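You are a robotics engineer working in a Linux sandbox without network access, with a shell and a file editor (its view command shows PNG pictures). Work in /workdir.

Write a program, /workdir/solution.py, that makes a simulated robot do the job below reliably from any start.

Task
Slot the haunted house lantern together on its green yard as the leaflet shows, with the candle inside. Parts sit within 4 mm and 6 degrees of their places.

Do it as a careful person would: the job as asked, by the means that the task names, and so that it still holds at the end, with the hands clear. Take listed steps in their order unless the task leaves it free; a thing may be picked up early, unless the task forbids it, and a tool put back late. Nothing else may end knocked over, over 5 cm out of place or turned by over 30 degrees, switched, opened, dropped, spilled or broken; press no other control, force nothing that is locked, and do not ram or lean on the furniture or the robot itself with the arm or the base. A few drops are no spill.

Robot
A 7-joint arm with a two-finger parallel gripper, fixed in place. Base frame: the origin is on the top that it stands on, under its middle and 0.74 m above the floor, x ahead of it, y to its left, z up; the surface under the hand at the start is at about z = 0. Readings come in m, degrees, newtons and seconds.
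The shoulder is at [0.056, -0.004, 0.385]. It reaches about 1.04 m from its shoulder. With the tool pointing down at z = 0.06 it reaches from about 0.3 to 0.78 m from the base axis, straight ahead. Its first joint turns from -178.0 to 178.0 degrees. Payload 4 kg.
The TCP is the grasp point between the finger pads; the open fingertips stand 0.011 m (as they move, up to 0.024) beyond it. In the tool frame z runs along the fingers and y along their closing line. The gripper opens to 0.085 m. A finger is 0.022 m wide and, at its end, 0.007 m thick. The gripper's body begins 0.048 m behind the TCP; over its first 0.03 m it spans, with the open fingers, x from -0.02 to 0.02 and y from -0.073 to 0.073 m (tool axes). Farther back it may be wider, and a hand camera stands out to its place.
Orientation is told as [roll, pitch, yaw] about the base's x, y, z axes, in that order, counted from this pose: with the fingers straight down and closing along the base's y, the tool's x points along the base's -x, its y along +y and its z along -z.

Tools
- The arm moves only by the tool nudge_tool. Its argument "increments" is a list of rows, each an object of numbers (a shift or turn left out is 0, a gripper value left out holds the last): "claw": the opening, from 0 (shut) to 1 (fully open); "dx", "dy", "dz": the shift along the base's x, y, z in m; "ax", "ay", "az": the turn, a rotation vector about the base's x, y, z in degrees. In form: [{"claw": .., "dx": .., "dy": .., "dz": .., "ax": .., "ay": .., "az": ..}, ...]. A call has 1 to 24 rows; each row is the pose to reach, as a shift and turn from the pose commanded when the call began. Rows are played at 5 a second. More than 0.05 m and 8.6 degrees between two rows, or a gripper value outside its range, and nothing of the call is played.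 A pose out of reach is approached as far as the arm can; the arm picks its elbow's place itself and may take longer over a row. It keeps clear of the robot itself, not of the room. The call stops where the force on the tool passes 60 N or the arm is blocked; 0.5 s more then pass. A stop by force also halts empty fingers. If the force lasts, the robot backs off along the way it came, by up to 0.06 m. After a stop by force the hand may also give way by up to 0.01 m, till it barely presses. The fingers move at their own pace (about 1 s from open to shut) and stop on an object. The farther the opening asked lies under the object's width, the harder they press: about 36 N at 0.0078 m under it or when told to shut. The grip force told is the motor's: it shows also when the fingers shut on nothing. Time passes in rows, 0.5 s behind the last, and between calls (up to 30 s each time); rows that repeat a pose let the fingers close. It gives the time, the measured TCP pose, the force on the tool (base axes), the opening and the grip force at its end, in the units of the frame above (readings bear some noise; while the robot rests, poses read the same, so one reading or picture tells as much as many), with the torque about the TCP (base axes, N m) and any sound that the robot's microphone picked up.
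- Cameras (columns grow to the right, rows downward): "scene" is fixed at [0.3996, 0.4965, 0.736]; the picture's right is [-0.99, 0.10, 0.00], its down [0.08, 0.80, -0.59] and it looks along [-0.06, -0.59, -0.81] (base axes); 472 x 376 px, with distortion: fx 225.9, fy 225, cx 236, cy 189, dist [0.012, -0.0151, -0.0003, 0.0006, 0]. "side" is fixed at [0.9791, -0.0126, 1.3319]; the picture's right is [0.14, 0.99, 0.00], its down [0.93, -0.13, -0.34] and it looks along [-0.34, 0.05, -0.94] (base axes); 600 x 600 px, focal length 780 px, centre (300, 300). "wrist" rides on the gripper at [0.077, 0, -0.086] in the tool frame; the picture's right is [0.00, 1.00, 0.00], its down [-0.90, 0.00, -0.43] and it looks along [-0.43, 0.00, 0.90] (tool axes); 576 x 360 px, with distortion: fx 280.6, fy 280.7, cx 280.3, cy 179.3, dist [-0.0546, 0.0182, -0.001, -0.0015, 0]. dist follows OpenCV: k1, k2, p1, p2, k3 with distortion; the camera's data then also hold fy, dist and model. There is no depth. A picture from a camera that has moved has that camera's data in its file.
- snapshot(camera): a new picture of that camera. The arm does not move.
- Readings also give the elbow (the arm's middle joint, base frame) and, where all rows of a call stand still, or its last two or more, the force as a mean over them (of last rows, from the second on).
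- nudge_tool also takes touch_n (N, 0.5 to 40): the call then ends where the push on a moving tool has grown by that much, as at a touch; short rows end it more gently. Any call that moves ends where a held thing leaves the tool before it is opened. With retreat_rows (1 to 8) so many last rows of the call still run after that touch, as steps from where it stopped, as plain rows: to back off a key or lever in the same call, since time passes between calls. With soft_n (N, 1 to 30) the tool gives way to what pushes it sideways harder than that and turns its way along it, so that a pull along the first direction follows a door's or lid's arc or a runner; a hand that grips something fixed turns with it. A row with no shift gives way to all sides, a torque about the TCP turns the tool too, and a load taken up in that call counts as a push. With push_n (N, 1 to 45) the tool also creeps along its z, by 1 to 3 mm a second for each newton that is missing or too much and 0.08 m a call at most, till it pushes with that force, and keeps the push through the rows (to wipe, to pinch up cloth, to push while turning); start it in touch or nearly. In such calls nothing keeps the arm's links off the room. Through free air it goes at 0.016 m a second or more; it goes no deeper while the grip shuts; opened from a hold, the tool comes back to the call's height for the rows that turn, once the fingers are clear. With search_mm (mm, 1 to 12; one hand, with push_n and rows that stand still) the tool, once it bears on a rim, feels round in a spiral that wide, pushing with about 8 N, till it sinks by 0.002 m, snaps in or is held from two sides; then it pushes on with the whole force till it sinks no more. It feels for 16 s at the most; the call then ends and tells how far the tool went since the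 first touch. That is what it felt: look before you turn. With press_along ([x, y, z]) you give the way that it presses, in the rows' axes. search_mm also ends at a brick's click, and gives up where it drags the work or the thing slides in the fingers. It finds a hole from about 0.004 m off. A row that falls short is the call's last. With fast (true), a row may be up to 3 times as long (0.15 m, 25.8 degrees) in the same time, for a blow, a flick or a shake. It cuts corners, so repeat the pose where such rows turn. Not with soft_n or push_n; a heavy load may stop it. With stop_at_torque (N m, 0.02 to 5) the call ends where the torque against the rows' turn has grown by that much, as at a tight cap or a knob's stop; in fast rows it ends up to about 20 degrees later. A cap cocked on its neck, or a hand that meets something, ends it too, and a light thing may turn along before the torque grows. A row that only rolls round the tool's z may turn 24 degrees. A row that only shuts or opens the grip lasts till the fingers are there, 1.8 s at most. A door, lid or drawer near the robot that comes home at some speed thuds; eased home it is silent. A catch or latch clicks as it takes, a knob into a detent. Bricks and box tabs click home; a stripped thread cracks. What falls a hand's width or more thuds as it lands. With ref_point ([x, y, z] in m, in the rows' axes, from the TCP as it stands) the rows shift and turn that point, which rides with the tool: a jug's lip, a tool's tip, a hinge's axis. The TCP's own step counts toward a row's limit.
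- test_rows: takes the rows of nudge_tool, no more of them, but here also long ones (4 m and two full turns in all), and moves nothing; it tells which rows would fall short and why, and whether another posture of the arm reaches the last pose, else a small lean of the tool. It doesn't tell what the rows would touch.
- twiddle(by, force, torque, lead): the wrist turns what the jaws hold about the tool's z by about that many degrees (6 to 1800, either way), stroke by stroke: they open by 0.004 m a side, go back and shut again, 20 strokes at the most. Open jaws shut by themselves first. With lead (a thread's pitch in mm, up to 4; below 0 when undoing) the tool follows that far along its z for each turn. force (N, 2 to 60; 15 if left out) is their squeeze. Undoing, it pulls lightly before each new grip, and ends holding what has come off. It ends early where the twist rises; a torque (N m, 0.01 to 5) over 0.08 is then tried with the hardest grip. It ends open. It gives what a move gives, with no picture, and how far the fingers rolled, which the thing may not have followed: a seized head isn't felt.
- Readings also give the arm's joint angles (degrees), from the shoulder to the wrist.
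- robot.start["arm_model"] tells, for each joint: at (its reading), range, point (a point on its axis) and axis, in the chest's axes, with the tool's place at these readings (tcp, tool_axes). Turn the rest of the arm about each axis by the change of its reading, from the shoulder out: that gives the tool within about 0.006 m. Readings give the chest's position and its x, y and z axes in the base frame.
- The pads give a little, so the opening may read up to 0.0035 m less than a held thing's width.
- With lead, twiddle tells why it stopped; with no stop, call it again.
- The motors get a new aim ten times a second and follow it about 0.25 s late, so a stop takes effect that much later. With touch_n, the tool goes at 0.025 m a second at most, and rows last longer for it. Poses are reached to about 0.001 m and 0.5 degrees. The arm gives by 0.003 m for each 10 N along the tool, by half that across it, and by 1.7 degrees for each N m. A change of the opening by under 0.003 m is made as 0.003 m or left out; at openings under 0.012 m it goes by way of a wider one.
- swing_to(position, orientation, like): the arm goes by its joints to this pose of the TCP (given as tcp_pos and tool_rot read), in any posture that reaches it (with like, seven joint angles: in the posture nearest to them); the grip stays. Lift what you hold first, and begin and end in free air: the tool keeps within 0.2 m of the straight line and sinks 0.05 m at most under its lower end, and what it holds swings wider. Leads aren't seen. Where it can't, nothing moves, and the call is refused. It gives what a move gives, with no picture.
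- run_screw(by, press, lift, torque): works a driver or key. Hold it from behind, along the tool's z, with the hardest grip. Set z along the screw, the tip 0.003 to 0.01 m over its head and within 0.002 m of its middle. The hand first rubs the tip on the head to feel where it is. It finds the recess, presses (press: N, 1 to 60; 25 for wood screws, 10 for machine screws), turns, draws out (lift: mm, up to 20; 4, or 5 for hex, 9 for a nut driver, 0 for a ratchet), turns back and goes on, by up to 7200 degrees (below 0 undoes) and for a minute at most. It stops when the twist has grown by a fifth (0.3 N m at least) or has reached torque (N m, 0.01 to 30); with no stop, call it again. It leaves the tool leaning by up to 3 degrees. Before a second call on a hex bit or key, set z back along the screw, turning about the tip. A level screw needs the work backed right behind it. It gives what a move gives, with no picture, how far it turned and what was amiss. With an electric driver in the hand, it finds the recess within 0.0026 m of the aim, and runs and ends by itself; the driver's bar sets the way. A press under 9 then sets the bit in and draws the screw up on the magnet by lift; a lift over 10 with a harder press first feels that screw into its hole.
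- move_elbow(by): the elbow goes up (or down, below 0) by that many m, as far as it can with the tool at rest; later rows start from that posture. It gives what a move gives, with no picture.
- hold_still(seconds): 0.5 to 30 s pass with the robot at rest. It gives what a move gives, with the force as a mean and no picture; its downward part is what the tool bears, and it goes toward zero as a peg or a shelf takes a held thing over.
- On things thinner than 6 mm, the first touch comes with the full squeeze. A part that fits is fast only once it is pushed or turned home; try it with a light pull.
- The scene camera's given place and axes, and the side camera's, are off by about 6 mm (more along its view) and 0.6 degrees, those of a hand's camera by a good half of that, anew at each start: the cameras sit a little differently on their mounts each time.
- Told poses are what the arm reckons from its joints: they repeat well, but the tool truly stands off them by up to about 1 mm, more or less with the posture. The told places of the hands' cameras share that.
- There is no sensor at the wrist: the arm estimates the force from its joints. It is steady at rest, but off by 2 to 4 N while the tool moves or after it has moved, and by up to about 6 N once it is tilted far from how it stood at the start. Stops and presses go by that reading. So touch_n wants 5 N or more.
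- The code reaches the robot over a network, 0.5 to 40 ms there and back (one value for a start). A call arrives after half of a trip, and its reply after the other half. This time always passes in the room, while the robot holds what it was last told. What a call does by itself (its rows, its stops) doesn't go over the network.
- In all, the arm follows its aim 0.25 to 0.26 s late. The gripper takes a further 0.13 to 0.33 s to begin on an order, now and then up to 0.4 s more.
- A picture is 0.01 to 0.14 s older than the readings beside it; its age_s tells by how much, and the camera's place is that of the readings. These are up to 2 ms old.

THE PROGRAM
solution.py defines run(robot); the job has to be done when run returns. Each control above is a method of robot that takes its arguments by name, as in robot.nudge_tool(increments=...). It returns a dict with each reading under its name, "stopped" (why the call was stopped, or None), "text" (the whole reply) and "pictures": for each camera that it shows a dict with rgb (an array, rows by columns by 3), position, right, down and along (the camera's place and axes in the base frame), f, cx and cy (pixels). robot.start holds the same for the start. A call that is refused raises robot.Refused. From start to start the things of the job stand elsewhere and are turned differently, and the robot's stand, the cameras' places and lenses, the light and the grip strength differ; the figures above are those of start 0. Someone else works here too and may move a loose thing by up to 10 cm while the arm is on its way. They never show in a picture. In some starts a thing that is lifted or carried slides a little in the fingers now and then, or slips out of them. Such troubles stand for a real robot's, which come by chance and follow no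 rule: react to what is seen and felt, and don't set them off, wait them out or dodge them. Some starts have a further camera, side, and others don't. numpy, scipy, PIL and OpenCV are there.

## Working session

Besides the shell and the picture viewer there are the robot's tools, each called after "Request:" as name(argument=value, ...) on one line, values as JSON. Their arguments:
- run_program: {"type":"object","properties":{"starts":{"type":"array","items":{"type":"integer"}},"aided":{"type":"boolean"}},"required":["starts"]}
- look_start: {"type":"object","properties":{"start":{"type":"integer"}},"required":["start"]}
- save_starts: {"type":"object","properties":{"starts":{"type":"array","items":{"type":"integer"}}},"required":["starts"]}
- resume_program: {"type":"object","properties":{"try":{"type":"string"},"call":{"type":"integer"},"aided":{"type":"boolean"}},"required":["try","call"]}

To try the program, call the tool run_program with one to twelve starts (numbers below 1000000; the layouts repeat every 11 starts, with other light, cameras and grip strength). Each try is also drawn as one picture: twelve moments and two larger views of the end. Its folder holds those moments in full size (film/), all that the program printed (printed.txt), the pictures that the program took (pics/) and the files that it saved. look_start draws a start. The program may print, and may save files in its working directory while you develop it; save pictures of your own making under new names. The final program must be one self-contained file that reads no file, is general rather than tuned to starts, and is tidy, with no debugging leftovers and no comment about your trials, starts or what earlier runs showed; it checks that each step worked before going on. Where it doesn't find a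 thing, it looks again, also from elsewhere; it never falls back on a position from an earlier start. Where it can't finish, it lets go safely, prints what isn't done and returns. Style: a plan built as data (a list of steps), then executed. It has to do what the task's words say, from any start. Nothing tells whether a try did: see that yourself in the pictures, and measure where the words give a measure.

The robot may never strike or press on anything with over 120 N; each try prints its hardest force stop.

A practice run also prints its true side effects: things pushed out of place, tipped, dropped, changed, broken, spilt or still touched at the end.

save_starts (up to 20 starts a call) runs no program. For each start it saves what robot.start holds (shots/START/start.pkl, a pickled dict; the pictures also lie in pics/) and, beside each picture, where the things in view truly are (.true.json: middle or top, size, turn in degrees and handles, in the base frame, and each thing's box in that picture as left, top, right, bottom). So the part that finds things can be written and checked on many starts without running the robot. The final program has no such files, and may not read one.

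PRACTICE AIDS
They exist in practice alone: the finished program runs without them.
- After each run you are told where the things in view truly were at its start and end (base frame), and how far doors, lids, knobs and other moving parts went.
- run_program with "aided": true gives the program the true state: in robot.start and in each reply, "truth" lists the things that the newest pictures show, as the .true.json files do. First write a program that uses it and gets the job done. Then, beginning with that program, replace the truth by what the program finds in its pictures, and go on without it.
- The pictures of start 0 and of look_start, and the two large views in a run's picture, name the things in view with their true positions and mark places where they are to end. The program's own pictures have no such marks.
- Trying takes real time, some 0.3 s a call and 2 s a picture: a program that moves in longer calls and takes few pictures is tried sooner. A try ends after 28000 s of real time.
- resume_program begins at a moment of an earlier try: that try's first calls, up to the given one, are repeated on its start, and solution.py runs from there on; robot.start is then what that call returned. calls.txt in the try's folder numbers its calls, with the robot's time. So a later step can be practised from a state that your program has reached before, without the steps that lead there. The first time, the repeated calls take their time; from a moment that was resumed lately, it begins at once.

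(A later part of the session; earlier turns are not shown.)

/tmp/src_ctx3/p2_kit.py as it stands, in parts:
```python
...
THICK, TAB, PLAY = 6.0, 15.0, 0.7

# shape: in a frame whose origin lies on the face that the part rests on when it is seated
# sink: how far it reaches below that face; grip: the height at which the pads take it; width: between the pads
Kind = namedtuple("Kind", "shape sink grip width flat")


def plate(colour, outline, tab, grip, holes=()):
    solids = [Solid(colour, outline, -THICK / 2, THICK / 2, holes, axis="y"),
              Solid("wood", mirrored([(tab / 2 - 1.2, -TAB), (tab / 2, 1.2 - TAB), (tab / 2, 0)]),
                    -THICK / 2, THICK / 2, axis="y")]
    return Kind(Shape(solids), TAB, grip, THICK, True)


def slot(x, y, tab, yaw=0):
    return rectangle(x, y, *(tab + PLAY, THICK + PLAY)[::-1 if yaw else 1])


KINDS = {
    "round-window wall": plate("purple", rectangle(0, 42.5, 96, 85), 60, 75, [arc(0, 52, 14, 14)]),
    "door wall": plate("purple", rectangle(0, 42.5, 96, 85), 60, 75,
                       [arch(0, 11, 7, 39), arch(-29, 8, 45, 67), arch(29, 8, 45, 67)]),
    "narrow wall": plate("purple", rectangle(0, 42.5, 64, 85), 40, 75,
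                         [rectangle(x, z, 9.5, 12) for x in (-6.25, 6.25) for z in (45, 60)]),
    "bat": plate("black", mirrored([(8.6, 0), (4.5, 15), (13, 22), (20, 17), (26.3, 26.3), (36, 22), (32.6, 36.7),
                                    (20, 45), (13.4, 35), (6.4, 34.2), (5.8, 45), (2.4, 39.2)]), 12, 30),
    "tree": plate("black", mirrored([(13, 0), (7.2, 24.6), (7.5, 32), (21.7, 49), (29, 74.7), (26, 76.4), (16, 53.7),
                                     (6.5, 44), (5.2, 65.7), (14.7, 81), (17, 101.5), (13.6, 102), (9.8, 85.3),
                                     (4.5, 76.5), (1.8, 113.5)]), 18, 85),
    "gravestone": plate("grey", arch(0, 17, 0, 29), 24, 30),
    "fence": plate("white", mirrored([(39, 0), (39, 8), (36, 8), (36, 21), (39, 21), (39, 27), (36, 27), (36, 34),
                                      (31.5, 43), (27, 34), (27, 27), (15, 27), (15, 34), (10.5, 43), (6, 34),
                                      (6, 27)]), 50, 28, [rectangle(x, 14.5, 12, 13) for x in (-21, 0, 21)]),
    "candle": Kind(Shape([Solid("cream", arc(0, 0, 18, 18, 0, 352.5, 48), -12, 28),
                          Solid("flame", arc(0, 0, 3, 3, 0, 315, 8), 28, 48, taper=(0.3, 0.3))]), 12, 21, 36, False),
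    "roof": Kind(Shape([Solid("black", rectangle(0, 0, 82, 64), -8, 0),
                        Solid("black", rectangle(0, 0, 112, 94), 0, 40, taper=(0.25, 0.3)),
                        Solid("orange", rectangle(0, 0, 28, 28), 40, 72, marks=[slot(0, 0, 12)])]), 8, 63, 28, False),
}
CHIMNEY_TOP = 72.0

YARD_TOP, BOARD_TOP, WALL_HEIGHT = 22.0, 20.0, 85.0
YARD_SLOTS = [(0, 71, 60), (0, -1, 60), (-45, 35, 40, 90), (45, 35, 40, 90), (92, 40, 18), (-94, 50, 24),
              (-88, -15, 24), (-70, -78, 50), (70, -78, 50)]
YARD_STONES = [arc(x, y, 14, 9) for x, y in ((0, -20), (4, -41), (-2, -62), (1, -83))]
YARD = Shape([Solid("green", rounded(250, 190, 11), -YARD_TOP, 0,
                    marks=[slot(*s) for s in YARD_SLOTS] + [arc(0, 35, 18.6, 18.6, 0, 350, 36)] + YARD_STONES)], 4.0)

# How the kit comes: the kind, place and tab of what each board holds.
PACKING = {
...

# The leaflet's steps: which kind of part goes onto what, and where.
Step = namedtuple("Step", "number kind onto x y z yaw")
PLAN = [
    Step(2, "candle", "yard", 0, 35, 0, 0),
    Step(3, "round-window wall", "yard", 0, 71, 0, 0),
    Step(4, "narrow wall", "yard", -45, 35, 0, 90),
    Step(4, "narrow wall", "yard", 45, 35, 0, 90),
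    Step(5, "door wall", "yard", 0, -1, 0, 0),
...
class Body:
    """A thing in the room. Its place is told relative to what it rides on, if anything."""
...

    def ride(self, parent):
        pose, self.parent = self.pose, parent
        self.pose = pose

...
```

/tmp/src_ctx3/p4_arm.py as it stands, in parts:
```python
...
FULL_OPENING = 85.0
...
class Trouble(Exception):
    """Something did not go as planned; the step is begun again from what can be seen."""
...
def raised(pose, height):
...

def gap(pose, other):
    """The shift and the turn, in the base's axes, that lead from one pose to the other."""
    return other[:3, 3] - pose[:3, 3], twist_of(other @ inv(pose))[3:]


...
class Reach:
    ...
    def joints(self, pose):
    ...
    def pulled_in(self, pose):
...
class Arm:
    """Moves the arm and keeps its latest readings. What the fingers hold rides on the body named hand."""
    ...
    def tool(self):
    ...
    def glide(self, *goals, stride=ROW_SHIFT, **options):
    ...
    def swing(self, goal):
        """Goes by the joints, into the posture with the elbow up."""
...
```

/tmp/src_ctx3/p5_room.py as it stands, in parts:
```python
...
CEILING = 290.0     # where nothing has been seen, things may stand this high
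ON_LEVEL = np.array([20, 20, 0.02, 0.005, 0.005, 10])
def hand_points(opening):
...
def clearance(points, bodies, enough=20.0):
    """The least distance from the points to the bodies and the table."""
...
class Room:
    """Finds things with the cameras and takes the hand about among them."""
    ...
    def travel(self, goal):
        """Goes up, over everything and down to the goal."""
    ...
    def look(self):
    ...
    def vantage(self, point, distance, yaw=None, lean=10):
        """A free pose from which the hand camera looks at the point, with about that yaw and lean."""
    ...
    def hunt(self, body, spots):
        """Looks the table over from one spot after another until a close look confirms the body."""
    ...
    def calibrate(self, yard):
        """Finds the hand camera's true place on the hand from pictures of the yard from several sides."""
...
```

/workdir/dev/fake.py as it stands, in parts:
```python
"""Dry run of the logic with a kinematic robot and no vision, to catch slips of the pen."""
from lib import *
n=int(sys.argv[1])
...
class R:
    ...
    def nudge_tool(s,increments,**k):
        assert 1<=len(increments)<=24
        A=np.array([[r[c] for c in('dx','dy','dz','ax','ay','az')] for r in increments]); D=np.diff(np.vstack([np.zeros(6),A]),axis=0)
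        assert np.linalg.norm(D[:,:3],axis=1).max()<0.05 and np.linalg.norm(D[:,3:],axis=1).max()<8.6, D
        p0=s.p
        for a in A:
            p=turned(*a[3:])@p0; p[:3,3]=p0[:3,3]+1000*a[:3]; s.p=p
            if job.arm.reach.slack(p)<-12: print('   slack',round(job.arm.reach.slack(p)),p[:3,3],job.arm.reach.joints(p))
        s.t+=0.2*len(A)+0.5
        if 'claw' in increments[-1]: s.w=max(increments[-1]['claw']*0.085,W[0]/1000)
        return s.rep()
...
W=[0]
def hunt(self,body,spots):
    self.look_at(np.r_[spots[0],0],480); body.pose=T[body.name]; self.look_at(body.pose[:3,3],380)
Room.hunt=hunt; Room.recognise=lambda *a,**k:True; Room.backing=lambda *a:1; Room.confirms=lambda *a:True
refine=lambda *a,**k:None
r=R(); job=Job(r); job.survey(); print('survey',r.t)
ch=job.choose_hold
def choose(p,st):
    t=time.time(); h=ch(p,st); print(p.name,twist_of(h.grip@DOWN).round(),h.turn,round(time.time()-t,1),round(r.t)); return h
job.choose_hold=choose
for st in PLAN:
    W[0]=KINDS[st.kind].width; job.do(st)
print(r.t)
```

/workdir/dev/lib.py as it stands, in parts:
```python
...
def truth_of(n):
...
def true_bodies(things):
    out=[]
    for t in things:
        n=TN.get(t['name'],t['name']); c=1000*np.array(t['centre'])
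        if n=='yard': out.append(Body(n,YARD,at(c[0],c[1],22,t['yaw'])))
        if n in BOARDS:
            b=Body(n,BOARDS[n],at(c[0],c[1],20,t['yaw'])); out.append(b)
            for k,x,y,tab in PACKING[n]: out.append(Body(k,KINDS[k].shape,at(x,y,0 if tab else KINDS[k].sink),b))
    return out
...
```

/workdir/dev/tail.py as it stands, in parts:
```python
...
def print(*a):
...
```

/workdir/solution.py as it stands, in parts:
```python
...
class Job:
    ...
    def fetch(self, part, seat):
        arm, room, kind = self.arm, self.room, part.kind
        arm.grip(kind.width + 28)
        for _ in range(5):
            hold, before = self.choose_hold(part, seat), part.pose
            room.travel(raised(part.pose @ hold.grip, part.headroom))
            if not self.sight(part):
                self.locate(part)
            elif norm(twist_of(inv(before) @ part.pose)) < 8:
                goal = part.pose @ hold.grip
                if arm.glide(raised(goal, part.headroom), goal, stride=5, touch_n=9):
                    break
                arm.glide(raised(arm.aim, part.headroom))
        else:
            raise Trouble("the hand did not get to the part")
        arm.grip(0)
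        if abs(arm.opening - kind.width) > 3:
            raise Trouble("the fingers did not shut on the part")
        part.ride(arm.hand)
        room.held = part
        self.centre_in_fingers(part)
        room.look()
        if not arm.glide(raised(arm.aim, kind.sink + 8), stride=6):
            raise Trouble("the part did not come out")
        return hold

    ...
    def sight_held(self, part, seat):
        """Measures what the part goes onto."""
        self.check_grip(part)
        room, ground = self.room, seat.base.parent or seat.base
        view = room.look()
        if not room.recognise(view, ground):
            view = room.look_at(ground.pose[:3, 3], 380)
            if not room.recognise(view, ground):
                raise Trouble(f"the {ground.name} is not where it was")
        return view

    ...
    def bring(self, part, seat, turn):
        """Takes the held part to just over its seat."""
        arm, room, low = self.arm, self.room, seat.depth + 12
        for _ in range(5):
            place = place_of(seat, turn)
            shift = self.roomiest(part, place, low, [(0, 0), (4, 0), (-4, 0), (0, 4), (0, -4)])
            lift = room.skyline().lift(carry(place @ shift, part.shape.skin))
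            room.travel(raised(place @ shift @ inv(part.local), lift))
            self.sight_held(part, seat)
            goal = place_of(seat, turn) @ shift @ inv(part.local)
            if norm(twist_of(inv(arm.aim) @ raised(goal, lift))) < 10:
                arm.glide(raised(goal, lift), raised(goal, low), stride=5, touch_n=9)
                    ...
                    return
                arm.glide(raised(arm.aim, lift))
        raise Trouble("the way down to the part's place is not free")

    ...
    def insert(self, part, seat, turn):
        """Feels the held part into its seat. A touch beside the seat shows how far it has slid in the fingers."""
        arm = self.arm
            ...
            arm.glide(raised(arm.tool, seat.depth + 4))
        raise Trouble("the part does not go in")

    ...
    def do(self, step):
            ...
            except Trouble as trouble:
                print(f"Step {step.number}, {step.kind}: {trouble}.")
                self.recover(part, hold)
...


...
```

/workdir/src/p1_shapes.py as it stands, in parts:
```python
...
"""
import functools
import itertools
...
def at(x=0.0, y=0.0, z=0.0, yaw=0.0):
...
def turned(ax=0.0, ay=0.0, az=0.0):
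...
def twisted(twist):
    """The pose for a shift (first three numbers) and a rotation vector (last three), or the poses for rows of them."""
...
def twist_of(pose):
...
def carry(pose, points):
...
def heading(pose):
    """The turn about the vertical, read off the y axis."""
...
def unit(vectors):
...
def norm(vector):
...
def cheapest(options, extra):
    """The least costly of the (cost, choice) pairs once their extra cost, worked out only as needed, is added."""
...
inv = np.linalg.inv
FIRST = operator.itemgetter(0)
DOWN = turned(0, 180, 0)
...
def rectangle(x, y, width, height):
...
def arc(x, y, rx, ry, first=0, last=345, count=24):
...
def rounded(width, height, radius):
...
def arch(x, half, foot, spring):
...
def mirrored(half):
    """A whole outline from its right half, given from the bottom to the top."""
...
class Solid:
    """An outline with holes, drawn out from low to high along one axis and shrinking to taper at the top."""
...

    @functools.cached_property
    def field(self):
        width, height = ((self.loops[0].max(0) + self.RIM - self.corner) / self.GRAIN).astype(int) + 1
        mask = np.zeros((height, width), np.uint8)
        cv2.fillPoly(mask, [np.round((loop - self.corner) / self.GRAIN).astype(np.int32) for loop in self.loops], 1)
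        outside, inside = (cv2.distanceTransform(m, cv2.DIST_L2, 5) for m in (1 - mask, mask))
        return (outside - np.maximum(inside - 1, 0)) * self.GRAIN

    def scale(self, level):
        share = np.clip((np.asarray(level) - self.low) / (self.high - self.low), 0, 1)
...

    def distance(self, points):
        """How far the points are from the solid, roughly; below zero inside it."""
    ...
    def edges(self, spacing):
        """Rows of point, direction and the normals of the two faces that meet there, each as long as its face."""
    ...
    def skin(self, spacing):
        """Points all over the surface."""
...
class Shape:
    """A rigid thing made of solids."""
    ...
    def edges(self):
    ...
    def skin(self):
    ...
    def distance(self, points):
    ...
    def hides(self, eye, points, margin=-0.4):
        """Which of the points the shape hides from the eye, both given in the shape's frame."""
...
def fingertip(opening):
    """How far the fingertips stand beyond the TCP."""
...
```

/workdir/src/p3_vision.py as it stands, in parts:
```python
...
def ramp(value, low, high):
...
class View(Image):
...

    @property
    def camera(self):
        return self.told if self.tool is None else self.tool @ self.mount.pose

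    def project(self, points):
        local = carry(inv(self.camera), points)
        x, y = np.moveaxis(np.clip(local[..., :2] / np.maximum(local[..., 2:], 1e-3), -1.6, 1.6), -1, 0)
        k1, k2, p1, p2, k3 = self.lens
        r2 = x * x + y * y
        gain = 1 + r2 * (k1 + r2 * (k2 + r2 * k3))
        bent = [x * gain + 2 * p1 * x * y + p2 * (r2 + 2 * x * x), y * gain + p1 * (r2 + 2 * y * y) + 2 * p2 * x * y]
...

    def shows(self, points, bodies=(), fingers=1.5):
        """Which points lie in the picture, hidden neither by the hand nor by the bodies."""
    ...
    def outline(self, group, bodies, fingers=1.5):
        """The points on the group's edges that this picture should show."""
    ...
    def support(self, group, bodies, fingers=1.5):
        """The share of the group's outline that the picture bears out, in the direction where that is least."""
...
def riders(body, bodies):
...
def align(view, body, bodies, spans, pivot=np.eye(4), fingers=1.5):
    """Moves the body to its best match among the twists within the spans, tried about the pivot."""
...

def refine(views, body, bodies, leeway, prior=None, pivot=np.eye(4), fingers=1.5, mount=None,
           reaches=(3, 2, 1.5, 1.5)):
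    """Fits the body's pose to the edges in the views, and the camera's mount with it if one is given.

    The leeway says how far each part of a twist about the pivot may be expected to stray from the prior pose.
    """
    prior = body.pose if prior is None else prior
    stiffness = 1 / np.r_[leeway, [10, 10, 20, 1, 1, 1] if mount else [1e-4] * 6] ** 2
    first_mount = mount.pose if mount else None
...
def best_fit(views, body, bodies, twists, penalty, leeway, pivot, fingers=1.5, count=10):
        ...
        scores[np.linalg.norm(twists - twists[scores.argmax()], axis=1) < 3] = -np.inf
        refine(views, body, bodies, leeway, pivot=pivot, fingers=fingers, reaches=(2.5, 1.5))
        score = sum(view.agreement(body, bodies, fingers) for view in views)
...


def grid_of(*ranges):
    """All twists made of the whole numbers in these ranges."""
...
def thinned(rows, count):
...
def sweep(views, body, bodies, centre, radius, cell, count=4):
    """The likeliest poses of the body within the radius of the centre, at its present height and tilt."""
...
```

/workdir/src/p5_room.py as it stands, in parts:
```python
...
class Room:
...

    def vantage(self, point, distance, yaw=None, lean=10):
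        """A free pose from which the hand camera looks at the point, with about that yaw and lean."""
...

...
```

```bash
cd /workdir && python3 - <<'E'
p='src/p2_kit.py'; s=open(p).read()
a=s.index('# shape: in a frame'); b=s.index('YARD_TOP, BOARD_TOP')
s=s[:a]+'''# shape: in a frame whose origin lies on the face that the part rests on when it is seated
# sink: how far it reaches below that face; tab: the width of a plate's tab
# grip: the height at which the pads take it; width: how thick it is there
# pinches: the middle (x, z) and the width of each pair of edges by which a plate can be taken where it lies
Kind = namedtuple("Kind", "shape sink tab grip width pinches")


def plate(colour, outline, tab, grip, pinches, holes=()):
    solids = [Solid(colour, outline, -THICK / 2, THICK / 2, holes, axis="y"),
              Solid("wood", mirrored([(tab / 2 - 1.2, -TAB), (tab / 2, 1.2 - TAB), (tab / 2, 0)]),
                    -THICK / 2, THICK / 2, axis="y")]
    return Kind(Shape(solids), TAB, tab, grip, THICK, pinches)


def slot(x, y, tab, yaw=0):
    return rectangle(x, y, *(tab + PLAY, THICK + PLAY)[::-1 if yaw else 1])


def disc(radius, count=48):
    return arc(0, 0, radius, radius, 0, 360 - 360 / count, count)


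KINDS = {
    "round-window wall": plate("purple", rectangle(0, 42.5, 96, 85), 60, 70, [(30, 52, 36), (-30, 52, 36)],
                               [disc(14, 24) + (0, 52)]),
    "door wall": plate("purple", rectangle(0, 42.5, 96, 85), 60, 70, [(0, 57, 42), (29.5, 25, 37), (-29.5, 25, 37)],
                       [arch(0, 11, 7, 39), arch(-29, 8, 45, 67), arch(29, 8, 45, 67)]),
    "narrow wall": plate("purple", rectangle(0, 42.5, 64, 85), 40, 70, [(0, 70, 64), (0, 40, 64)],
                         [rectangle(x, z, 9.5, 12) for x in (-6.25, 6.25) for z in (45, 60)]),
    "bat": plate("black", mirrored([(8.6, 0), (4.5, 15), (13, 22), (20, 17), (26.3, 26.3), (36, 22), (32.6, 36.7),
                                    (20, 45), (13.4, 35), (6.4, 34.2), (5.8, 45), (2.4, 39.2)]), 12, 30, [(0, 25, 72)]),
    "tree": plate("black", mirrored([(13, 0), (7.2, 24.6), (7.5, 32), (21.7, 49), (29, 74.7), (26, 76.4), (16, 53.7),
                                     (6.5, 44), (5.2, 65.7), (14.7, 81), (17, 101.5), (13.6, 102), (9.8, 85.3),
                                     (4.5, 76.5), (1.8, 113.5)]), 18, 85, [(0, 73, 58), (0, 24, 16)]),
    "gravestone": plate("grey", arch(0, 17, 0, 29), 24, 30, [(0, 24, 34)]),
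    "fence": plate("white", mirrored([(39, 0), (39, 8), (36, 8), (36, 21), (39, 21), (39, 27), (36, 27), (36, 34),
                                      (31.5, 43), (27, 34), (27, 27), (15, 27), (15, 34), (10.5, 43), (6, 34),
                                      (6, 27)]), 50, 28, [(0, 24, 78)],
                   [rectangle(x, 14.5, 12, 13) for x in (-21, 0, 21)]),
    "candle": Kind(Shape([Solid("cream", disc(18), -16, 25), Solid("cream", disc(18), 25, 26, taper=(0.945, 0.945)),
                          Solid("flame", disc(3.5, 16), 33, 44, taper=(0.2, 0.2))]), 16, 0, 22, 36, []),
    "roof": Kind(Shape([Solid("black", rectangle(0, 0, 82, 64), -8, 0),
                        Solid("black", rectangle(0, 0, 112, 94), 0, 36, taper=(0.25, 0.3)),
                        Solid("orange", rectangle(0, 0, 28, 28), 36, 72, marks=[slot(0, 0, 12)])]), 8, 0, 60, 28, []),
}
CHIMNEY_TOP = 72.0

'''+s[b:]
s=s.replace('''YARD_SLOTS = [(0, 71, 60), (0, -1, 60), (-45, 35, 40, 90), (45, 35, 40, 90), (92, 40, 18), (-94, 50, 24),
              (-88, -15, 24), (-70, -78, 50), (70, -78, 50)]''','''YARD_SLOTS = [(0, 71, 60, 0), (0, -1, 60, 0), (-45, 35, 40, 90), (45, 35, 40, 90), (92, 40, 18, 0), (-94, 50, 24, 0),
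              (-88, -15, 24, 0), (-70, -78, 50, 0), (70, -78, 50, 0)]''')
s=s.replace("[arc(0, 35, 18.6, 18.6, 0, 350, 36)]","[disc(18.6, 36) + (0, 35)]")
a=s.index('# How the kit comes'); b=s.index("# The leaflet's steps")
s=s[:a]+'''# How the kit comes: the kind and place of what each board holds.
PACKING = {
    "parts board": [("round-window wall", 54.7, 96), ("narrow wall", -60.3, 96), ("door wall", 54.7, 32),
                    ("fence", -60.3, 32), ("bat", 54.7, -32), ("gravestone", -60.3, -32), ("fence", 54.7, -96)],
    "fittings board": [("tree", 59.7, 96), ("narrow wall", 59.7, 30), ("gravestone", 59.7, -35),
                       ("candle", -55, -75), ("roof", -50.3, 60)],
}
SLOTS = {name: [(x, y, KINDS[kind].tab, 0) for kind, x, y in items if KINDS[kind].tab]
         for name, items in PACKING.items()} | {"yard": YARD_SLOTS}
BOARDS = {name: Shape([Solid("wood", rounded(230, 260, 6), -BOARD_TOP, 0, marks=[slot(*s) for s in SLOTS[name]])], 4.0)
          for name in PACKING}

'''+s[b:]
s=s.replace('''    def ride(self, parent):''','''    @property
    def middle(self):
        return carry(self.pose, self.shape.box.mean(0))

    @property
    def axes(self):
        """The frame at the body's middle that has the base's axes, as seen from the body."""
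        return inv(self.pose) @ at(*self.middle)

    def ride(self, parent):''')
open(p,'w').write(s)

p='src/p1_shapes.py'; s=open(p).read()
s=s.replace('''    def scale(self, level):''','''    @functools.cached_property
    def pierced(self):
        """The solid with its marks cut out."""
        return Solid(self.colour, self.loops[0], self.low, self.high, self.marks)

    def scale(self, level):''')
open(p,'w').write(s)

p='src/p4_arm.py'; s=open(p).read()
s=s.replace('''def gap(pose, other):''','''def backed(pose, length):
    return pose @ at(z=-length)


def gap(pose, other):''')
open(p,'w').write(s)

p='src/p5_room.py'; s=open(p).read()
a=s.index('    def vantage('); b=s.index('    def hunt(')
s=s[:a]+'''    def vantage(self, point, distance, yaw=None, lean=10, drawback=lambda eye: 0):
        """A free pose from which the hand camera looks at the point, with about that yaw and lean."""
        skyline, load, options = self.skyline(), self.load()[::5], []
        yaw = heading(self.arm.tool) if yaw is None else yaw
        for turn, tilt in itertools.product(range(-180, 180, 30), range(-40, 41, 10)):
            pose = at(yaw=yaw + turn) @ turned(0, tilt, 0) @ DOWN
            pose = at(*point - carry(pose @ self.mount.pose, distance * unit(np.array([0, -0.2, 1])))) @ pose
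            lift = max(skyline.lift(carry(pose, load)), 0)
            pulled = self.arm.reach.pulled_in(raised(pose, lift))
            if self.arm.reach.slack(pulled) > -1:
                options.append((abs(turn) / 60 + abs(tilt - lean) / 15 + norm(gap(pose, pulled)[0]) / 30, pulled))
        if not options:
            raise Trouble("no pose within reach looks at that place")
        return cheapest(options, lambda pose: drawback((pose @ self.mount.pose)[:3, 3]))[1]

    def look_at(self, point, distance, **wishes):
        self.travel(self.vantage(np.asarray(point), distance, **wishes))
        return self.look()

    def look_closely(self, part, earlier):
        """A view that shows much of the part, from another side than the earlier ones."""
        def drawback(eye):
            ray = unit(eye - part.middle)
            hidden = [body.shape.hides(carry(inv(body.pose), eye), carry(inv(body.pose), points))
                      for body in self.others(part)]
            edge_on = max(0.45 - abs(ray @ part.pose[:3, 1]), 0) if part.kind.tab else 0
            alike = max([ray @ unit(view.camera[:3, 3] - part.middle) - 0.75 for view in earlier] + [0])
            return 8 * np.any(hidden, 0).mean() + 20 * edge_on + 25 * alike

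        points = carry(part.pose, thinned(part.shape.skin, 60))
        view = self.look_at(part.middle, 220, lean=-10, drawback=drawback)
        if part.parent:
            self.recognise(view, part.ground)
        return view

    def backing(self, view, body):
        return view.support(riders(body, self.bodies), self.bodies)

    def recognise(self, view, body, radius=130):
        """Fits a body on its level to the view, where it was or else nearby; tells whether it is there."""
        def fitted(pose, spans):
            body.pose = pose
            align(view, body, self.bodies, np.add(spans, (0, 0, self.doubt, 0, 0, 0)), body.axes)
            refine([view], body, self.bodies, ON_LEVEL + self.doubt * np.array([0, 0, 1, 0.05, 0.05, 0]), body.axes)
            return self.backing(view, body), body.pose

        before = body.pose
        score, pose = fitted(before, (4, 4, 0, 0, 0, 1.5))
        if score < 0.6:
            body.pose = before
            guesses = sweep([view], body, self.bodies, before[:2, 3], radius, 4)
            score, pose = max([(score, pose)] + [fitted(guess, (6, 6, 0, 0, 0, 4)) for _, guess in guesses], key=FIRST)
        body.pose = pose if score > 0.45 else before
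        return score > 0.45

    def measure(self, part):
        """Measures the part close to where it is taken to be, from up to three sides; tells whether it is there."""
        views, expected = [], part.local
        for _ in range(3):
            views.append(self.look_closely(part, views))
            align(views[-1], part, self.bodies, (2, 0, 6, 0, 4, 0))
            refine(views[-1:], part, self.bodies, (2, 0.7, 4, 1, 3, 1.5))
            if self.backing(views[-1], part) > 0.45:
                return True
            part.local = expected
        return False

    def find(self, part):
        """Looks for a part that is not where it was taken to be."""
        part.ride(None)
        part.loose, part.pose = True, at(*part.middle[:2], BOARD_TOP + part.kind.sink)
        for turn in (0, 90, 180):
            if self.recognise(self.look_at(part.middle, 330, yaw=heading(self.arm.tool) + turn), part):
                part.lost = False
                return
        raise Trouble(f"the {part.name} is not to be seen")

'''+s[b:]
open(p,'w').write(s)

p='src/p3_vision.py'; s=open(p).read()
s=s.replace('''def refine(views, body, bodies, leeway, prior=None, pivot=np.eye(4), fingers=1.5, mount=None,
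           reaches=(3, 2, 1.5, 1.5)):''','''def refine(views, body, bodies, leeway, pivot=np.eye(4), fingers=1.5, mount=None, reaches=(3, 2, 1.5, 1.5)):''')
s=s.replace("from the prior pose.","from the present pose.").replace("    prior = body.pose if prior is None else prior\n","    prior = body.pose\n")
s=s.replace("refine(views, body, bodies, leeway, pivot=pivot, fingers=fingers, reaches=(2.5, 1.5))","refine(views, body, bodies, leeway, pivot, fingers, reaches=(2.5, 1.5))")
open(p,'w').write(s)
E
cat > src/p6_job.py <<'E'


# ---------------------------------------------------------------- the job

GOES, TOUCH, HOVER = 6, 7.0, 60.0
OFFSETS = [(0, 0), (-2, 0), (2, 0), (0, 1.5), (0, -1.5), (-4, 0), (4, 0), (-6.5, 0), (6.5, 0)]

# base: the body that has the place; local: the part's pose on it; depth: how far the part sinks into it
Seat = namedtuple("Seat", "base local depth final", defaults=[False])
# pose: the tool's in the part's frame; width: between the pads when shut; opening: between them on the way to it
Grip = namedtuple("Grip", "cost pose width opening by_edges")


def place_of(seat):
    return seat.base.pose @ seat.local


@functools.cache
def grips_of(name):
    """The ways to take that kind of part: from above or, for a plate that lies, by a pair of its edges."""
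    kind, grips = KINDS[name], []
    yaws = range(0, 360, {"candle": 45, "roof": 90}.get(name, 180))
    for yaw, lean in itertools.product(yaws, [*range(-40, 41, 10)] + ([] if kind.tab else [-70, -55, 55, 70])):
        pose = at(z=kind.grip, yaw=yaw) @ turned(0, lean, 0) @ DOWN
        pose = backed(pose, fingertip(kind.width) - (19 if abs(lean) <= 40 else 10))
        grips.append(Grip(abs(lean) / 8, pose, kind.width, kind.width + 28, False))
    for (x, z, width), yaw, lean, roll in itertools.product(kind.pinches, (0, 180), range(30, 91, 15), (0, 180)):
        inset = 11 * ramp(lean, 45, 80)
        pose = at(yaw=yaw) @ at(x, inset * np.cos(np.radians(lean)) - 2, z, 90) @ turned(0, lean, 0) @ DOWN
        pose = pose @ at(inset - 11, 0, -fingertip(width), roll)
        grips.append(Grip(15 + abs(lean - 55) / 20, pose, width, min(width + 10, FULL_OPENING), True))
    return [grip for grip in grips if kind.shape.distance(carry(grip.pose, hand_points(grip.opening))).min() > 0.5]


class Part(Body):
    def __init__(self, name, board, x, y):
        self.kind = KINDS[name]
        self.turns = range(0, 360, 45 if name == "candle" else 180)     # the turns that leave its shape the same
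        self.grip, self.lost, self.slid = None, False, False
        super().__init__(name, self.kind.shape, at(x, y, 0 if self.kind.tab else self.kind.sink), board)

    @property
    def ground(self):
        return self.parent.parent or self.parent


class Job:
    def __init__(self, robot):
        self.arm = Arm(robot)
        self.room = Room(self.arm)
        self.yard = Body("yard", YARD, at(z=YARD_TOP))
        self.grounds, self.parts, self.placed = [self.yard], [], {}

    def survey(self):
        """Finds the yard, the hand camera's true place and the boards with the parts."""
        arm, room = self.arm, self.room
        arm.glide(raised(arm.aim, max(CEILING + 40 - arm.tool[2, 3], 0)))
        bearing = arm.reach.joints(arm.tool)[0]
        arm.swing(at(*arm.tool[:3, 3], bearing + 40) @ DOWN)
        around = [carry(at(yaw=bearing + turn), (480, 0, 0))[:2] for turn in (0, 35, -35, 70, -70)]
        room.bodies.append(self.yard)
        for _ in range(3):
            room.hunt(self.yard, around)
            if room.calibrate(self.yard):
                break
        else:
            raise Trouble("the pictures of the yard do not agree")
        for name, shape in BOARDS.items():
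            board = Body(name, shape, at(z=BOARD_TOP))
            parts = [Part(kind, board, x, y) for kind, x, y in PACKING[name]]
            room.bodies += [board] + parts
            beside = [carry(self.yard.pose, (x, 0, 0))[:2] for x in ((200, -200) if self.parts else (-200, 200))]
            room.hunt(board, beside + around)
            self.grounds.append(board)
            self.parts += parts
        for part in self.parts:
            part.loose = not part.kind.tab

    # ------------------------------------------------------------ choosing places and grips

    def final_seats(self, step, part):
        """The step's seat either way round, with costs that keep the parts' fronts as they are packed."""
        base = self.yard if step.onto == "yard" else next(p for p in self.placed.values() if p.name == step.onto)
        cost = 30 if part.name == "gravestone" else 1 if part.kind.tab else 0
        return [(cost * bool(turn), Seat(base, at(step.x, step.y, step.z, step.yaw + turn), part.kind.sink, True))
                for turn in part.turns]

    def room_at(self, part, seat):
        neighbours = [body for body in self.room.others(part) if body is not seat.base]
        return clearance(raised(place_of(seat), 30)[:3, 3] * 0 + carry(place_of(seat), part.shape.skin), neighbours)

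    def rests(self, part, count):
        """The nearest flat places where the part has room to stand, with their costs."""
        foot, seats = part.shape.skin[part.shape.skin[:, 2] < 0.1 - part.kind.sink] * (1, 1, 0), []
        for ground in self.grounds:
            yaw = heading(part.pose) - heading(ground.pose)
            for x, y in itertools.product(range(-105, 106, 15), range(-105, 106, 15)):
                seat = Seat(ground, at(x, y, part.kind.sink, yaw), 0)
                points = carry(at(x, y, -10, yaw), foot)
                unsure = (ground.shape.solids[0].pierced.distance(points) > -6).mean()
                if unsure < 0.4 and ground.shape.distance(points).max() < -9:
                    seats.append((40 * unsure + norm(place_of(seat)[:2, 3] - part.pose[:2, 3]) / 30, seat))
        roomy = ((cost, seat) for cost, seat in sorted(seats, key=FIRST) if self.room_at(part, seat) > 10)
        return list(itertools.islice(roomy, count))

    def spare_seats(self, part):
        """Where the part can be left upright, to be taken afresh."""
        if part.kind.tab:
            seats = [Seat(ground, at(x, y, 0, yaw), TAB) for ground in self.grounds
                     for x, y, tab, yaw in SLOTS[ground.name] if tab >= part.kind.tab]
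            seats = [seat for seat in seats if self.room_at(part, seat) > 3]
        else:
            seats = [seat for _, seat in self.rests(part, 4)]
        return [(60 + norm(place_of(seat)[:2, 3] - part.pose[:2, 3]) / 100,
                 seat._replace(local=seat.local @ at(yaw=turn))) for seat in seats for turn in part.turns]

    def cost_at(self, pose, opening, obstacles, skyline):
        """How awkward it is for the hand to be at that pose, to back out of it and to rise from it."""
        reach, points = self.arm.reach, hand_points(opening)
        slack = min(reach.slack(stop) for stop in (pose, backed(pose, HOVER), raised(pose, 125)))
        if slack < 0:
            return np.inf
        tips = points[:, 2] > fingertip(opening) - 12
        stops = [(pose, 0)] + [(move(pose, way), way / 10) for way in (20, 50) for move in (raised, backed)]
        free = min(clearance(carry(stop, points[~tips]), obstacles, 8) + extra for stop, extra in stops)
        tips_free = min(clearance(carry(stop, points[tips]), obstacles, 3) + extra for stop, extra in stops)
        if free < 1 or tips_free < 0:
            return np.inf
        unseen = max(skyline.lift(carry(pose, points), skyline.unseen), 0)
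        return (0.05 * max(25 - slack, 0) + (8 - free) ** 2 + (3 - tips_free) + unseen / 20
                + abs(reach.joints(pose)[6]) / 300)

    def choose(self, part, seats):
        """The best grip on the part and the best of the seats for it. A part that is held keeps its grip."""
        def cost_at(pose, opening):
            key = (np.round(pose, 2) + 0).tobytes(), opening
            if key not in known:
                known[key] = self.cost_at(pose, opening, others, skyline)
            return known[key]

        def awkwardness(choice):
            grip, seat = choice
            start, goal = part.pose @ grip.pose, place_of(seat) @ grip.pose
            cost = 0 if held else cost_at(start, grip.opening)
            if cost < np.inf:
                cost += cost_at(goal, min(grip.opening, grip.width + 14))
                cost += abs(self.arm.reach.joints(start)[6] - self.arm.reach.joints(goal)[6]) / 150
            return cost

        held, others, skyline, known = self.room.held, self.room.others(part), self.room.skyline(), {}
        grips = [part.grip._replace(pose=inv(part.local))] if held else grips_of(part.name)
        _, choice = cheapest([(cost + grip.cost, (grip, seat)) for grip in grips for cost, seat in seats], awkwardness)
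        if choice is None:
            raise Trouble("no grip was found that the hand has room for")
        return choice

    # ------------------------------------------------------------ taking a part

    def sight(self, part):
        """Measures the part and the loose things near it from where the hand hovers; tells whether it was seen."""
        room, view = self.room, self.room.look()
        seen = part.loose or (room.recognise(view, part.ground) and room.backing(view, part) > 0.25)
        for body in self.parts:
            if body is part and part.loose or body.loose and view.shows(carry(body.pose, body.shape.box)).all():
                before = body.pose
                if not room.recognise(view, body) and body is part:
                    seen = False
                if body.name == "candle":
                    body.pose = body.pose @ at(yaw=-heading(inv(before) @ body.pose))
        return seen

    def fetch(self, part, seats):
        """Takes the part and lifts it; returns the seat that the grip was chosen for."""
        arm, room = self.arm, self.room
        for _ in range(5):
            just_found = part.lost
            if part.lost:
                room.find(part)
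            part.grip, seat = self.choose(part, seats + self.spare_seats(part))
            hover = HOVER + max(part.shape.box[1, 2] - part.kind.grip - 15, 0)
            before = [body.middle for body in self.parts]
            arm.grip(part.grip.opening)
            room.travel(backed(part.pose @ part.grip.pose, hover))
            part.lost = not self.sight(part) and not just_found
            if not part.lost and max(norm(body.middle - old) for body, old in zip(self.parts, before)) < 8:
                goal = part.pose @ part.grip.pose
                if arm.glide(backed(goal, hover), goal, stride=5, touch_n=9):
                    break
                arm.glide(backed(goal, hover))
                part.lost = True
        else:
            raise Trouble("the hand did not get to the part")
        self.shut_on(part)
        part.slid = False
        if not arm.glide(raised(arm.aim, part.kind.sink + 8), stride=6):
            raise Trouble("the part did not come out")
        return seat

    def shut_on(self, part):
        """Shuts the fingers, whose pads turn the part flat against themselves and take it to their middle."""
        self.arm.grip(0)
        part.ride(self.arm.hand)
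        part.local = twisted(twist_of(part.local @ part.grip.pose) * (1, 0, 1, 0, 1, 0)) @ inv(part.grip.pose)
        self.room.held = part
        self.check_grip(part)

    def grips(self, part):
        return abs(self.arm.opening - part.grip.width) < (5 if part.grip.by_edges else 2.5)

    def check_grip(self, part):
        if not self.grips(part):
            raise Trouble("the part is not in the fingers")

    # ------------------------------------------------------------ putting it in

    def sight_held(self, part, seat):
        """Measures what the part goes onto, and how the part lies in the fingers."""
        self.check_grip(part)
        room, ground = self.room, seat.base.parent or seat.base
        view = room.look()
        if track(view, part, room.bodies) > 2.5 and not part.grip.by_edges:
            part.slid = True
        if not room.recognise(view, ground):
            back = self.arm.aim
            if not room.recognise(room.look_at(ground.pose[:3, 3], 380), ground):
                raise Trouble(f"the {ground.name} is not where it was")
            room.travel(back)

    def bring(self, part, seat):
        """Takes the held part to just over the seat, unless it slides in the fingers on its way to a slot."""
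        arm, room, low = self.arm, self.room, seat.depth + 12
        for _ in range(4):
            others = room.others(part)
            shift = max((at(*shift) for shift in [(0, 0), (4, 0), (-4, 0), (0, 4), (0, -4)]), key=lambda shift:
                        clearance(carry(raised(place_of(seat) @ shift, low), part.shape.skin), others, 4))
            lift = room.skyline().lift(carry(place_of(seat) @ shift, part.shape.skin))
            room.travel(raised(place_of(seat) @ shift @ inv(part.local), lift))
            self.sight_held(part, seat)
            if part.slid and seat.depth:
                return
            goal = place_of(seat) @ shift @ inv(part.local)
            if norm(twist_of(inv(arm.aim) @ raised(goal, lift))) < 10:
                arm.glide(raised(goal, lift), raised(goal, low), stride=4, touch_n=TOUCH)
                self.check_grip(part)
                if arm.tool[2, 3] - goal[2, 3] < low + 12:
                    return
                arm.glide(raised(goal, lift))
                part.slid = not part.grip.by_edges
        raise Trouble("the way down to the part's place is not free")

    def press(self, part, place, depth):
        """Lowers the held part onto that place until it sinks no more; tells how high above it the part stopped."""
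        arm, goal = self.arm, place @ inv(part.local)
        arm.glide(raised(goal, arm.aim[2, 3] - goal[2, 3]), raised(goal, depth + 3), stride=3, touch_n=TOUCH)
        for _ in range(5):
            before = arm.tool[2, 3]
            if arm.glide(raised(goal, -12), stride=1.25, touch_n=TOUCH) or before - arm.tool[2, 3] < 1:
                break
        self.check_grip(part)
        return arm.tool[2, 3] - goal[2, 3]

    def settle(self, part):
        """Stands the held part on a flat place, lets it right itself between the fingers and takes it afresh."""
        arm, room = self.arm, self.room
        _, rest = self.choose(part, self.rests(part, 30))
        self.bring(part, rest)
        self.press(part, place_of(rest), 6)
        arm.grip(part.grip.width + 8)
        part.ride(None)
        part.pose = place_of(rest)
        arm.glide(part.pose @ part.grip.pose, stride=3, touch_n=9)
        self.shut_on(part)
        along = inv(part.pose) @ at(*part.pose[:3, 3], heading(arm.tool))
        shifts = grid_of((-20, 20), *[(0, 0)] * 5)
        _, part.pose = best_fit([room.look()], part, room.bodies, shifts, lambda twists: (twists[..., 0] / 15) ** 2,
                                (2, 0.2, 0.3, 0.1, 0.2, 0.1), along, 0.3, 4)
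        part.slid = False
        arm.glide(raised(arm.aim, 15), stride=6)

    def insert(self, part, seat):
        """Feels the held part into its seat."""
        for count in (3, 3, 5, 9, 9):
            self.bring(part, seat)
            for offset in OFFSETS[:9 if part.grip.by_edges else count]:
                if not part.slid:
                    self.sight_held(part, seat)
                if part.slid and seat.depth:
                    break
                if self.press(part, place_of(seat) @ at(*offset), seat.depth) < 0.4 * seat.depth or not seat.depth:
                    return
                self.arm.glide(raised(self.arm.tool, seat.depth + 2))
            if part.grip.by_edges:
                break
            self.settle(part)
        raise Trouble("the part does not go in")

    def release(self, part):
        arm = self.arm
        arm.aim = arm.tool
        arm.grip(min(part.grip.opening, part.grip.width + 14))
        part.ride(None)
        self.room.held = None
        arm.glide(backed(arm.aim, HOVER), stride=12)

    def put(self, part, seat):
        """Puts the held part into the seat and lets go; tells whether it is then seen to sit there."""
        self.insert(part, seat)
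        self.release(part)
        part.parent, part.local, part.loose = seat.base, seat.local, True
        return self.sits(part, seat)

    def sits(self, part, seat):
        if not self.room.measure(part):
            self.room.find(part)
        off = inv(place_of(seat)) @ part.pose
        off = min((off @ at(yaw=turn) for turn in part.turns), key=lambda off: abs(heading(off)))
        if part.name == "candle":
            off = off @ at(yaw=-heading(off))
        middle = part.shape.box.mean(0)
        part.loose = not seat.depth or norm(carry(off, middle) - middle) > 3 or norm(twist_of(off)[3:]) > 4.5
        if not part.loose:
            part.parent, part.local = seat.base, seat.local
        return not part.loose

    # ------------------------------------------------------------ the steps

    def back_off(self, part):
        """Takes the hand up after a trouble, open unless it still grips the part."""
        arm, room = self.arm, self.room
        if room.held and not self.grips(part):
            arm.grip(max(part.grip.opening, min(arm.opening + 10, FULL_OPENING)))
            part.ride(None)
            room.held, part.lost = None, True
        arm.glide(arm.reach.pulled_in(raised(arm.aim, 40)), stride=12, touch_n=15)

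    def set_down(self, part):
        """Frees the hand: leaves the part in a spare seat or, failing that, on a flat place."""
        try:
            self.put(part, self.choose(part, self.spare_seats(part))[1])
        except Trouble:
            self.back_off(part)
        if self.room.held:
            with contextlib.suppress(Trouble):
                self.bring(part, self.choose(part, self.rests(part, 60))[1])
            self.arm.glide(raised(self.arm.aim, -self.arm.aim[2, 3]), stride=2.5, touch_n=TOUCH)
            self.release(part)
            part.lost = True

    def do(self, step, part):
        """Gets the part into the step's seat, going on from what can be seen after each trouble."""
        for _ in range(GOES):
            try:
                seat = self.fetch(part, self.final_seats(step, part))
                if self.put(part, seat) and seat.final:
                    self.placed[step] = part
                    return
            except Trouble as trouble:
                print(f"Step {step.number}, {step.kind}: {trouble}.")
                self.back_off(part)
                if self.room.held:
                    self.set_down(part)
        raise Trouble(f"the {step.kind} could not be put in its place")

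    def part_for(self, step):
        spare = [part for part in self.parts if part.name == step.kind and part not in self.placed.values()]
        return min(spare, key=lambda part: norm(part.middle - carry(self.yard.pose, (step.x, step.y, step.z))))

    def review(self):
        """Looks the lantern over from two sides; returns the steps whose parts no longer sit in their places."""
        room, shown = self.room, {}
        for turn in (60, 180):
            view = room.look_at(self.yard.middle + (0, 0, 60), 330, yaw=heading(self.arm.tool) + turn, lean=-10)
            room.recognise(view, self.yard)
            for step, part in self.placed.items():
                if len(view.outline([part], room.bodies).points) > 30:
                    shown[step] = max(shown.get(step, 0), room.backing(view, part))
        doubtful = [(step, self.placed[step]) for step, backing in shown.items() if backing < 0.3]
        return [step for step, part in doubtful if not self.sits(part, Seat(part.parent, part.local, part.kind.sink))]


def run(robot):
    job = Job(robot)
    try:
        job.survey()
        for step in PLAN:
            job.do(step, job.part_for(step))
        for step in job.review():
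            job.do(step, job.placed.pop(step))
        print("The lantern is built.")
    except Trouble as trouble:
        missing = [f"{step.kind} (step {step.number})" for step in PLAN if step not in job.placed]
        print(f"Stopped: {trouble}. Not in place: {', '.join(missing) or 'nothing, but the last check is not done'}.")
E
sed -i 's/clearance(raised(place_of(seat), 30)\[:3, 3\] \* 0 + carry/clearance(carry/' src/p6_job.py
sed -i 's/^import functools/import contextlib\nimport functools/' src/p1_shapes.py
sed -i 's/for k,x,y,tab in PACKING\[n\]: out.append(Body(k,KINDS\[k\].shape,at(x,y,0 if tab else/for k,x,y in PACKING[n]: out.append(Body(k,KINDS[k].shape,at(x,y,0 if KINDS[k].tab else/' dev/lib.py
python3 - <<'E'
p='/workdir/dev/fake.py'; s=open(p).read()
a=s.index("Room.hunt=hunt")
s=s[:a]+'''Room.hunt=hunt; Room.recognise=lambda *a,**k:True; Room.backing=lambda *a:1
refine=align=lambda *a,**k:None
track=lambda v,p,b: 5 if SLIDE and not SL.get(p) and not SL.update({p:1}) else 0
best_fit=lambda v,p,*a:(0,p.pose)
SLIDE='s' in sys.argv; SL={}
r=R(); job=Job(r); job.survey(); print('survey',round(r.t),end='; ')
ch=job.choose
def choose(p,seats):
    t=time.time(); g,st=ch(p,seats); W[0]=g.width
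    print(p.name[:6],'held' if job.room.held else 'lean %d'%np.degrees(np.arccos(-g.pose[2,2])),twist_of(st.local)[[0,1,5]].round() if not st.final else 'turn %d'%heading(st.local),'%.1fs'%(time.time()-t),end='; '); return g,st
job.choose=choose
t=time.time()
for st in PLAN: job.do(st,job.part_for(st))
job.review()
print('\\nsim',round(r.t),'cpu',round(time.time()-t))
'''
open(p,'w').write(s)
E
cd dev; export OMP_NUM_THREADS=1; ls ../shots; python3 fake.py 6 & python3 fake.py 0 s > /tmp/f0.txt 2>&1; wait; cat /tmp/f0.txt
```

```text
0
1
10
11
12
13
14
15
16
17
18
19
2
3
4
5
6
7
8
9
   slack -32 [540.9  52.9 330. ] [  6.28  27.23   0.    85.15   0.    67.52 173.72]
   slack -32 [540.9  52.9 330. ] [  6.28  27.23   0.    85.15   0.    67.52 173.72]
survey 34; candle lean 0 turn 0 1.1s; round- lean 9 turn 0 0.5s; narrow lean 30 turn -90 0.7s; narrow held [-60.  30. -90.] 0.0s; narrow lean 9 turn 89 0.4s; door w lean 0 turn 0 0.5s; door w lean 0 turn 0 0.1s; door w lean 0 turn 0 0.2s; door w lean 0 turn 0 0.2s; door w lean 0 turn 0 0.2s; door w lean 0 turn 0 0.2s;    slack -44 [522.8 -19.5 349.4] [  -2.46   23.67    0.     87.05    0.     69.28 -177.54]
   slack -44 [522.8 -19.5 349.4] [  -2.46   23.67    0.     87.05    0.     69.28 -177.54]
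Traceback (most recent call last):
  File "/workdir/dev/fake.py", line 33, in <module>
    r=R(); job=Job(r); job.survey(); print('survey',round(r.t),end='; ')
                       ~~~~~~~~~~^^
  File "/workdir/src/p6_job.py", line 73, in survey
    room.hunt(board, beside + around)
    ~~~~~~~~~^^^^^^^^^^^^^^^^^^^^^^^^
  File "/workdir/dev/fake.py", line 27, in hunt
    self.look_at(np.r_[spots[0],0],480); body.pose=T[body.name]; self.look_at(body.pose[:3,3],380)
                                                   ~^^^^^^^^^^^
KeyError: 'fittings board'Traceback (most recent call last):
  File "/workdir/dev/fake.py", line 40, in <module>
    for st in PLAN: job.do(st,job.part_for(st))
                    ~~~~~~^^^^^^^^^^^^^^^^^^^^^
  File "/workdir/src/p6_job.py", line 362, in do
    raise Trouble(f"the {step.kind} could not be put in its place")
lib.Trouble: the door wall could not be put in its place
```

```bash
cd /workdir/dev; export OMP_NUM_THREADS=1; sed -i "s/^from lib import \*/exec(open('\/workdir\/dev\/lib.py').read())/; s/if job.arm.reach.slack(p)<-12:/if s.t>3 and job.arm.reach.slack(p)<-12:/" fake.py; python3 - <<'E'
exec(open('/workdir/dev/lib.py').read())
print([(n,len([b for b in true_bodies(truth_of(n)) if b.parent is None])) for n in range(20)])
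E
python3 fake.py 6 & python3 fake.py 5 s > /tmp/f0.txt 2>&1; wait; cat /tmp/f0.txt
```

```text
[(0, 2), (1, 3), (2, 2), (3, 2), (4, 2), (5, 2), (6, 3), (7, 2), (8, 3), (9, 2), (10, 2), (11, 2), (12, 2), (13, 2), (14, 2), (15, 2), (16, 3), (17, 2), (18, 2), (19, 2)]
survey 33; candle lean 0 turn 0 1.3s; round- lean 9 turn 0 0.5s; narrow lean 30 turn -90 0.8s; narrow lean 9 turn 89 0.4s; door w lean 0 turn 0 0.5s; roof lean 0 turn 0 0.5s; bat lean 0 turn 0 0.3s; tree lean 9 turn 180 0.9s; graves lean 9 turn 0 0.4s; graves lean 20 turn 0 0.1s; fence lean 0 turn 0 0.2s; fence lean 0 turn 0 0.5s; 
sim 417 cpu 15
Traceback (most recent call last):
  File "/workdir/dev/fake.py", line 33, in <module>
    r=R(); job=Job(r); job.survey(); print('survey',round(r.t),end='; ')
                       ~~~~~~~~~~^^
  File "/workdir/src/p6_job.py", line 73, in survey
    room.hunt(board, beside + around)
    ~~~~~~~~~^^^^^^^^^^^^^^^^^^^^^^^^
  File "/workdir/dev/fake.py", line 27, in hunt
    self.look_at(np.r_[spots[0],0],480); body.pose=T[body.name]; self.look_at(body.pose[:3,3],380)
                                                   ~^^^^^^^^^^^
KeyError: 'parts board'
```

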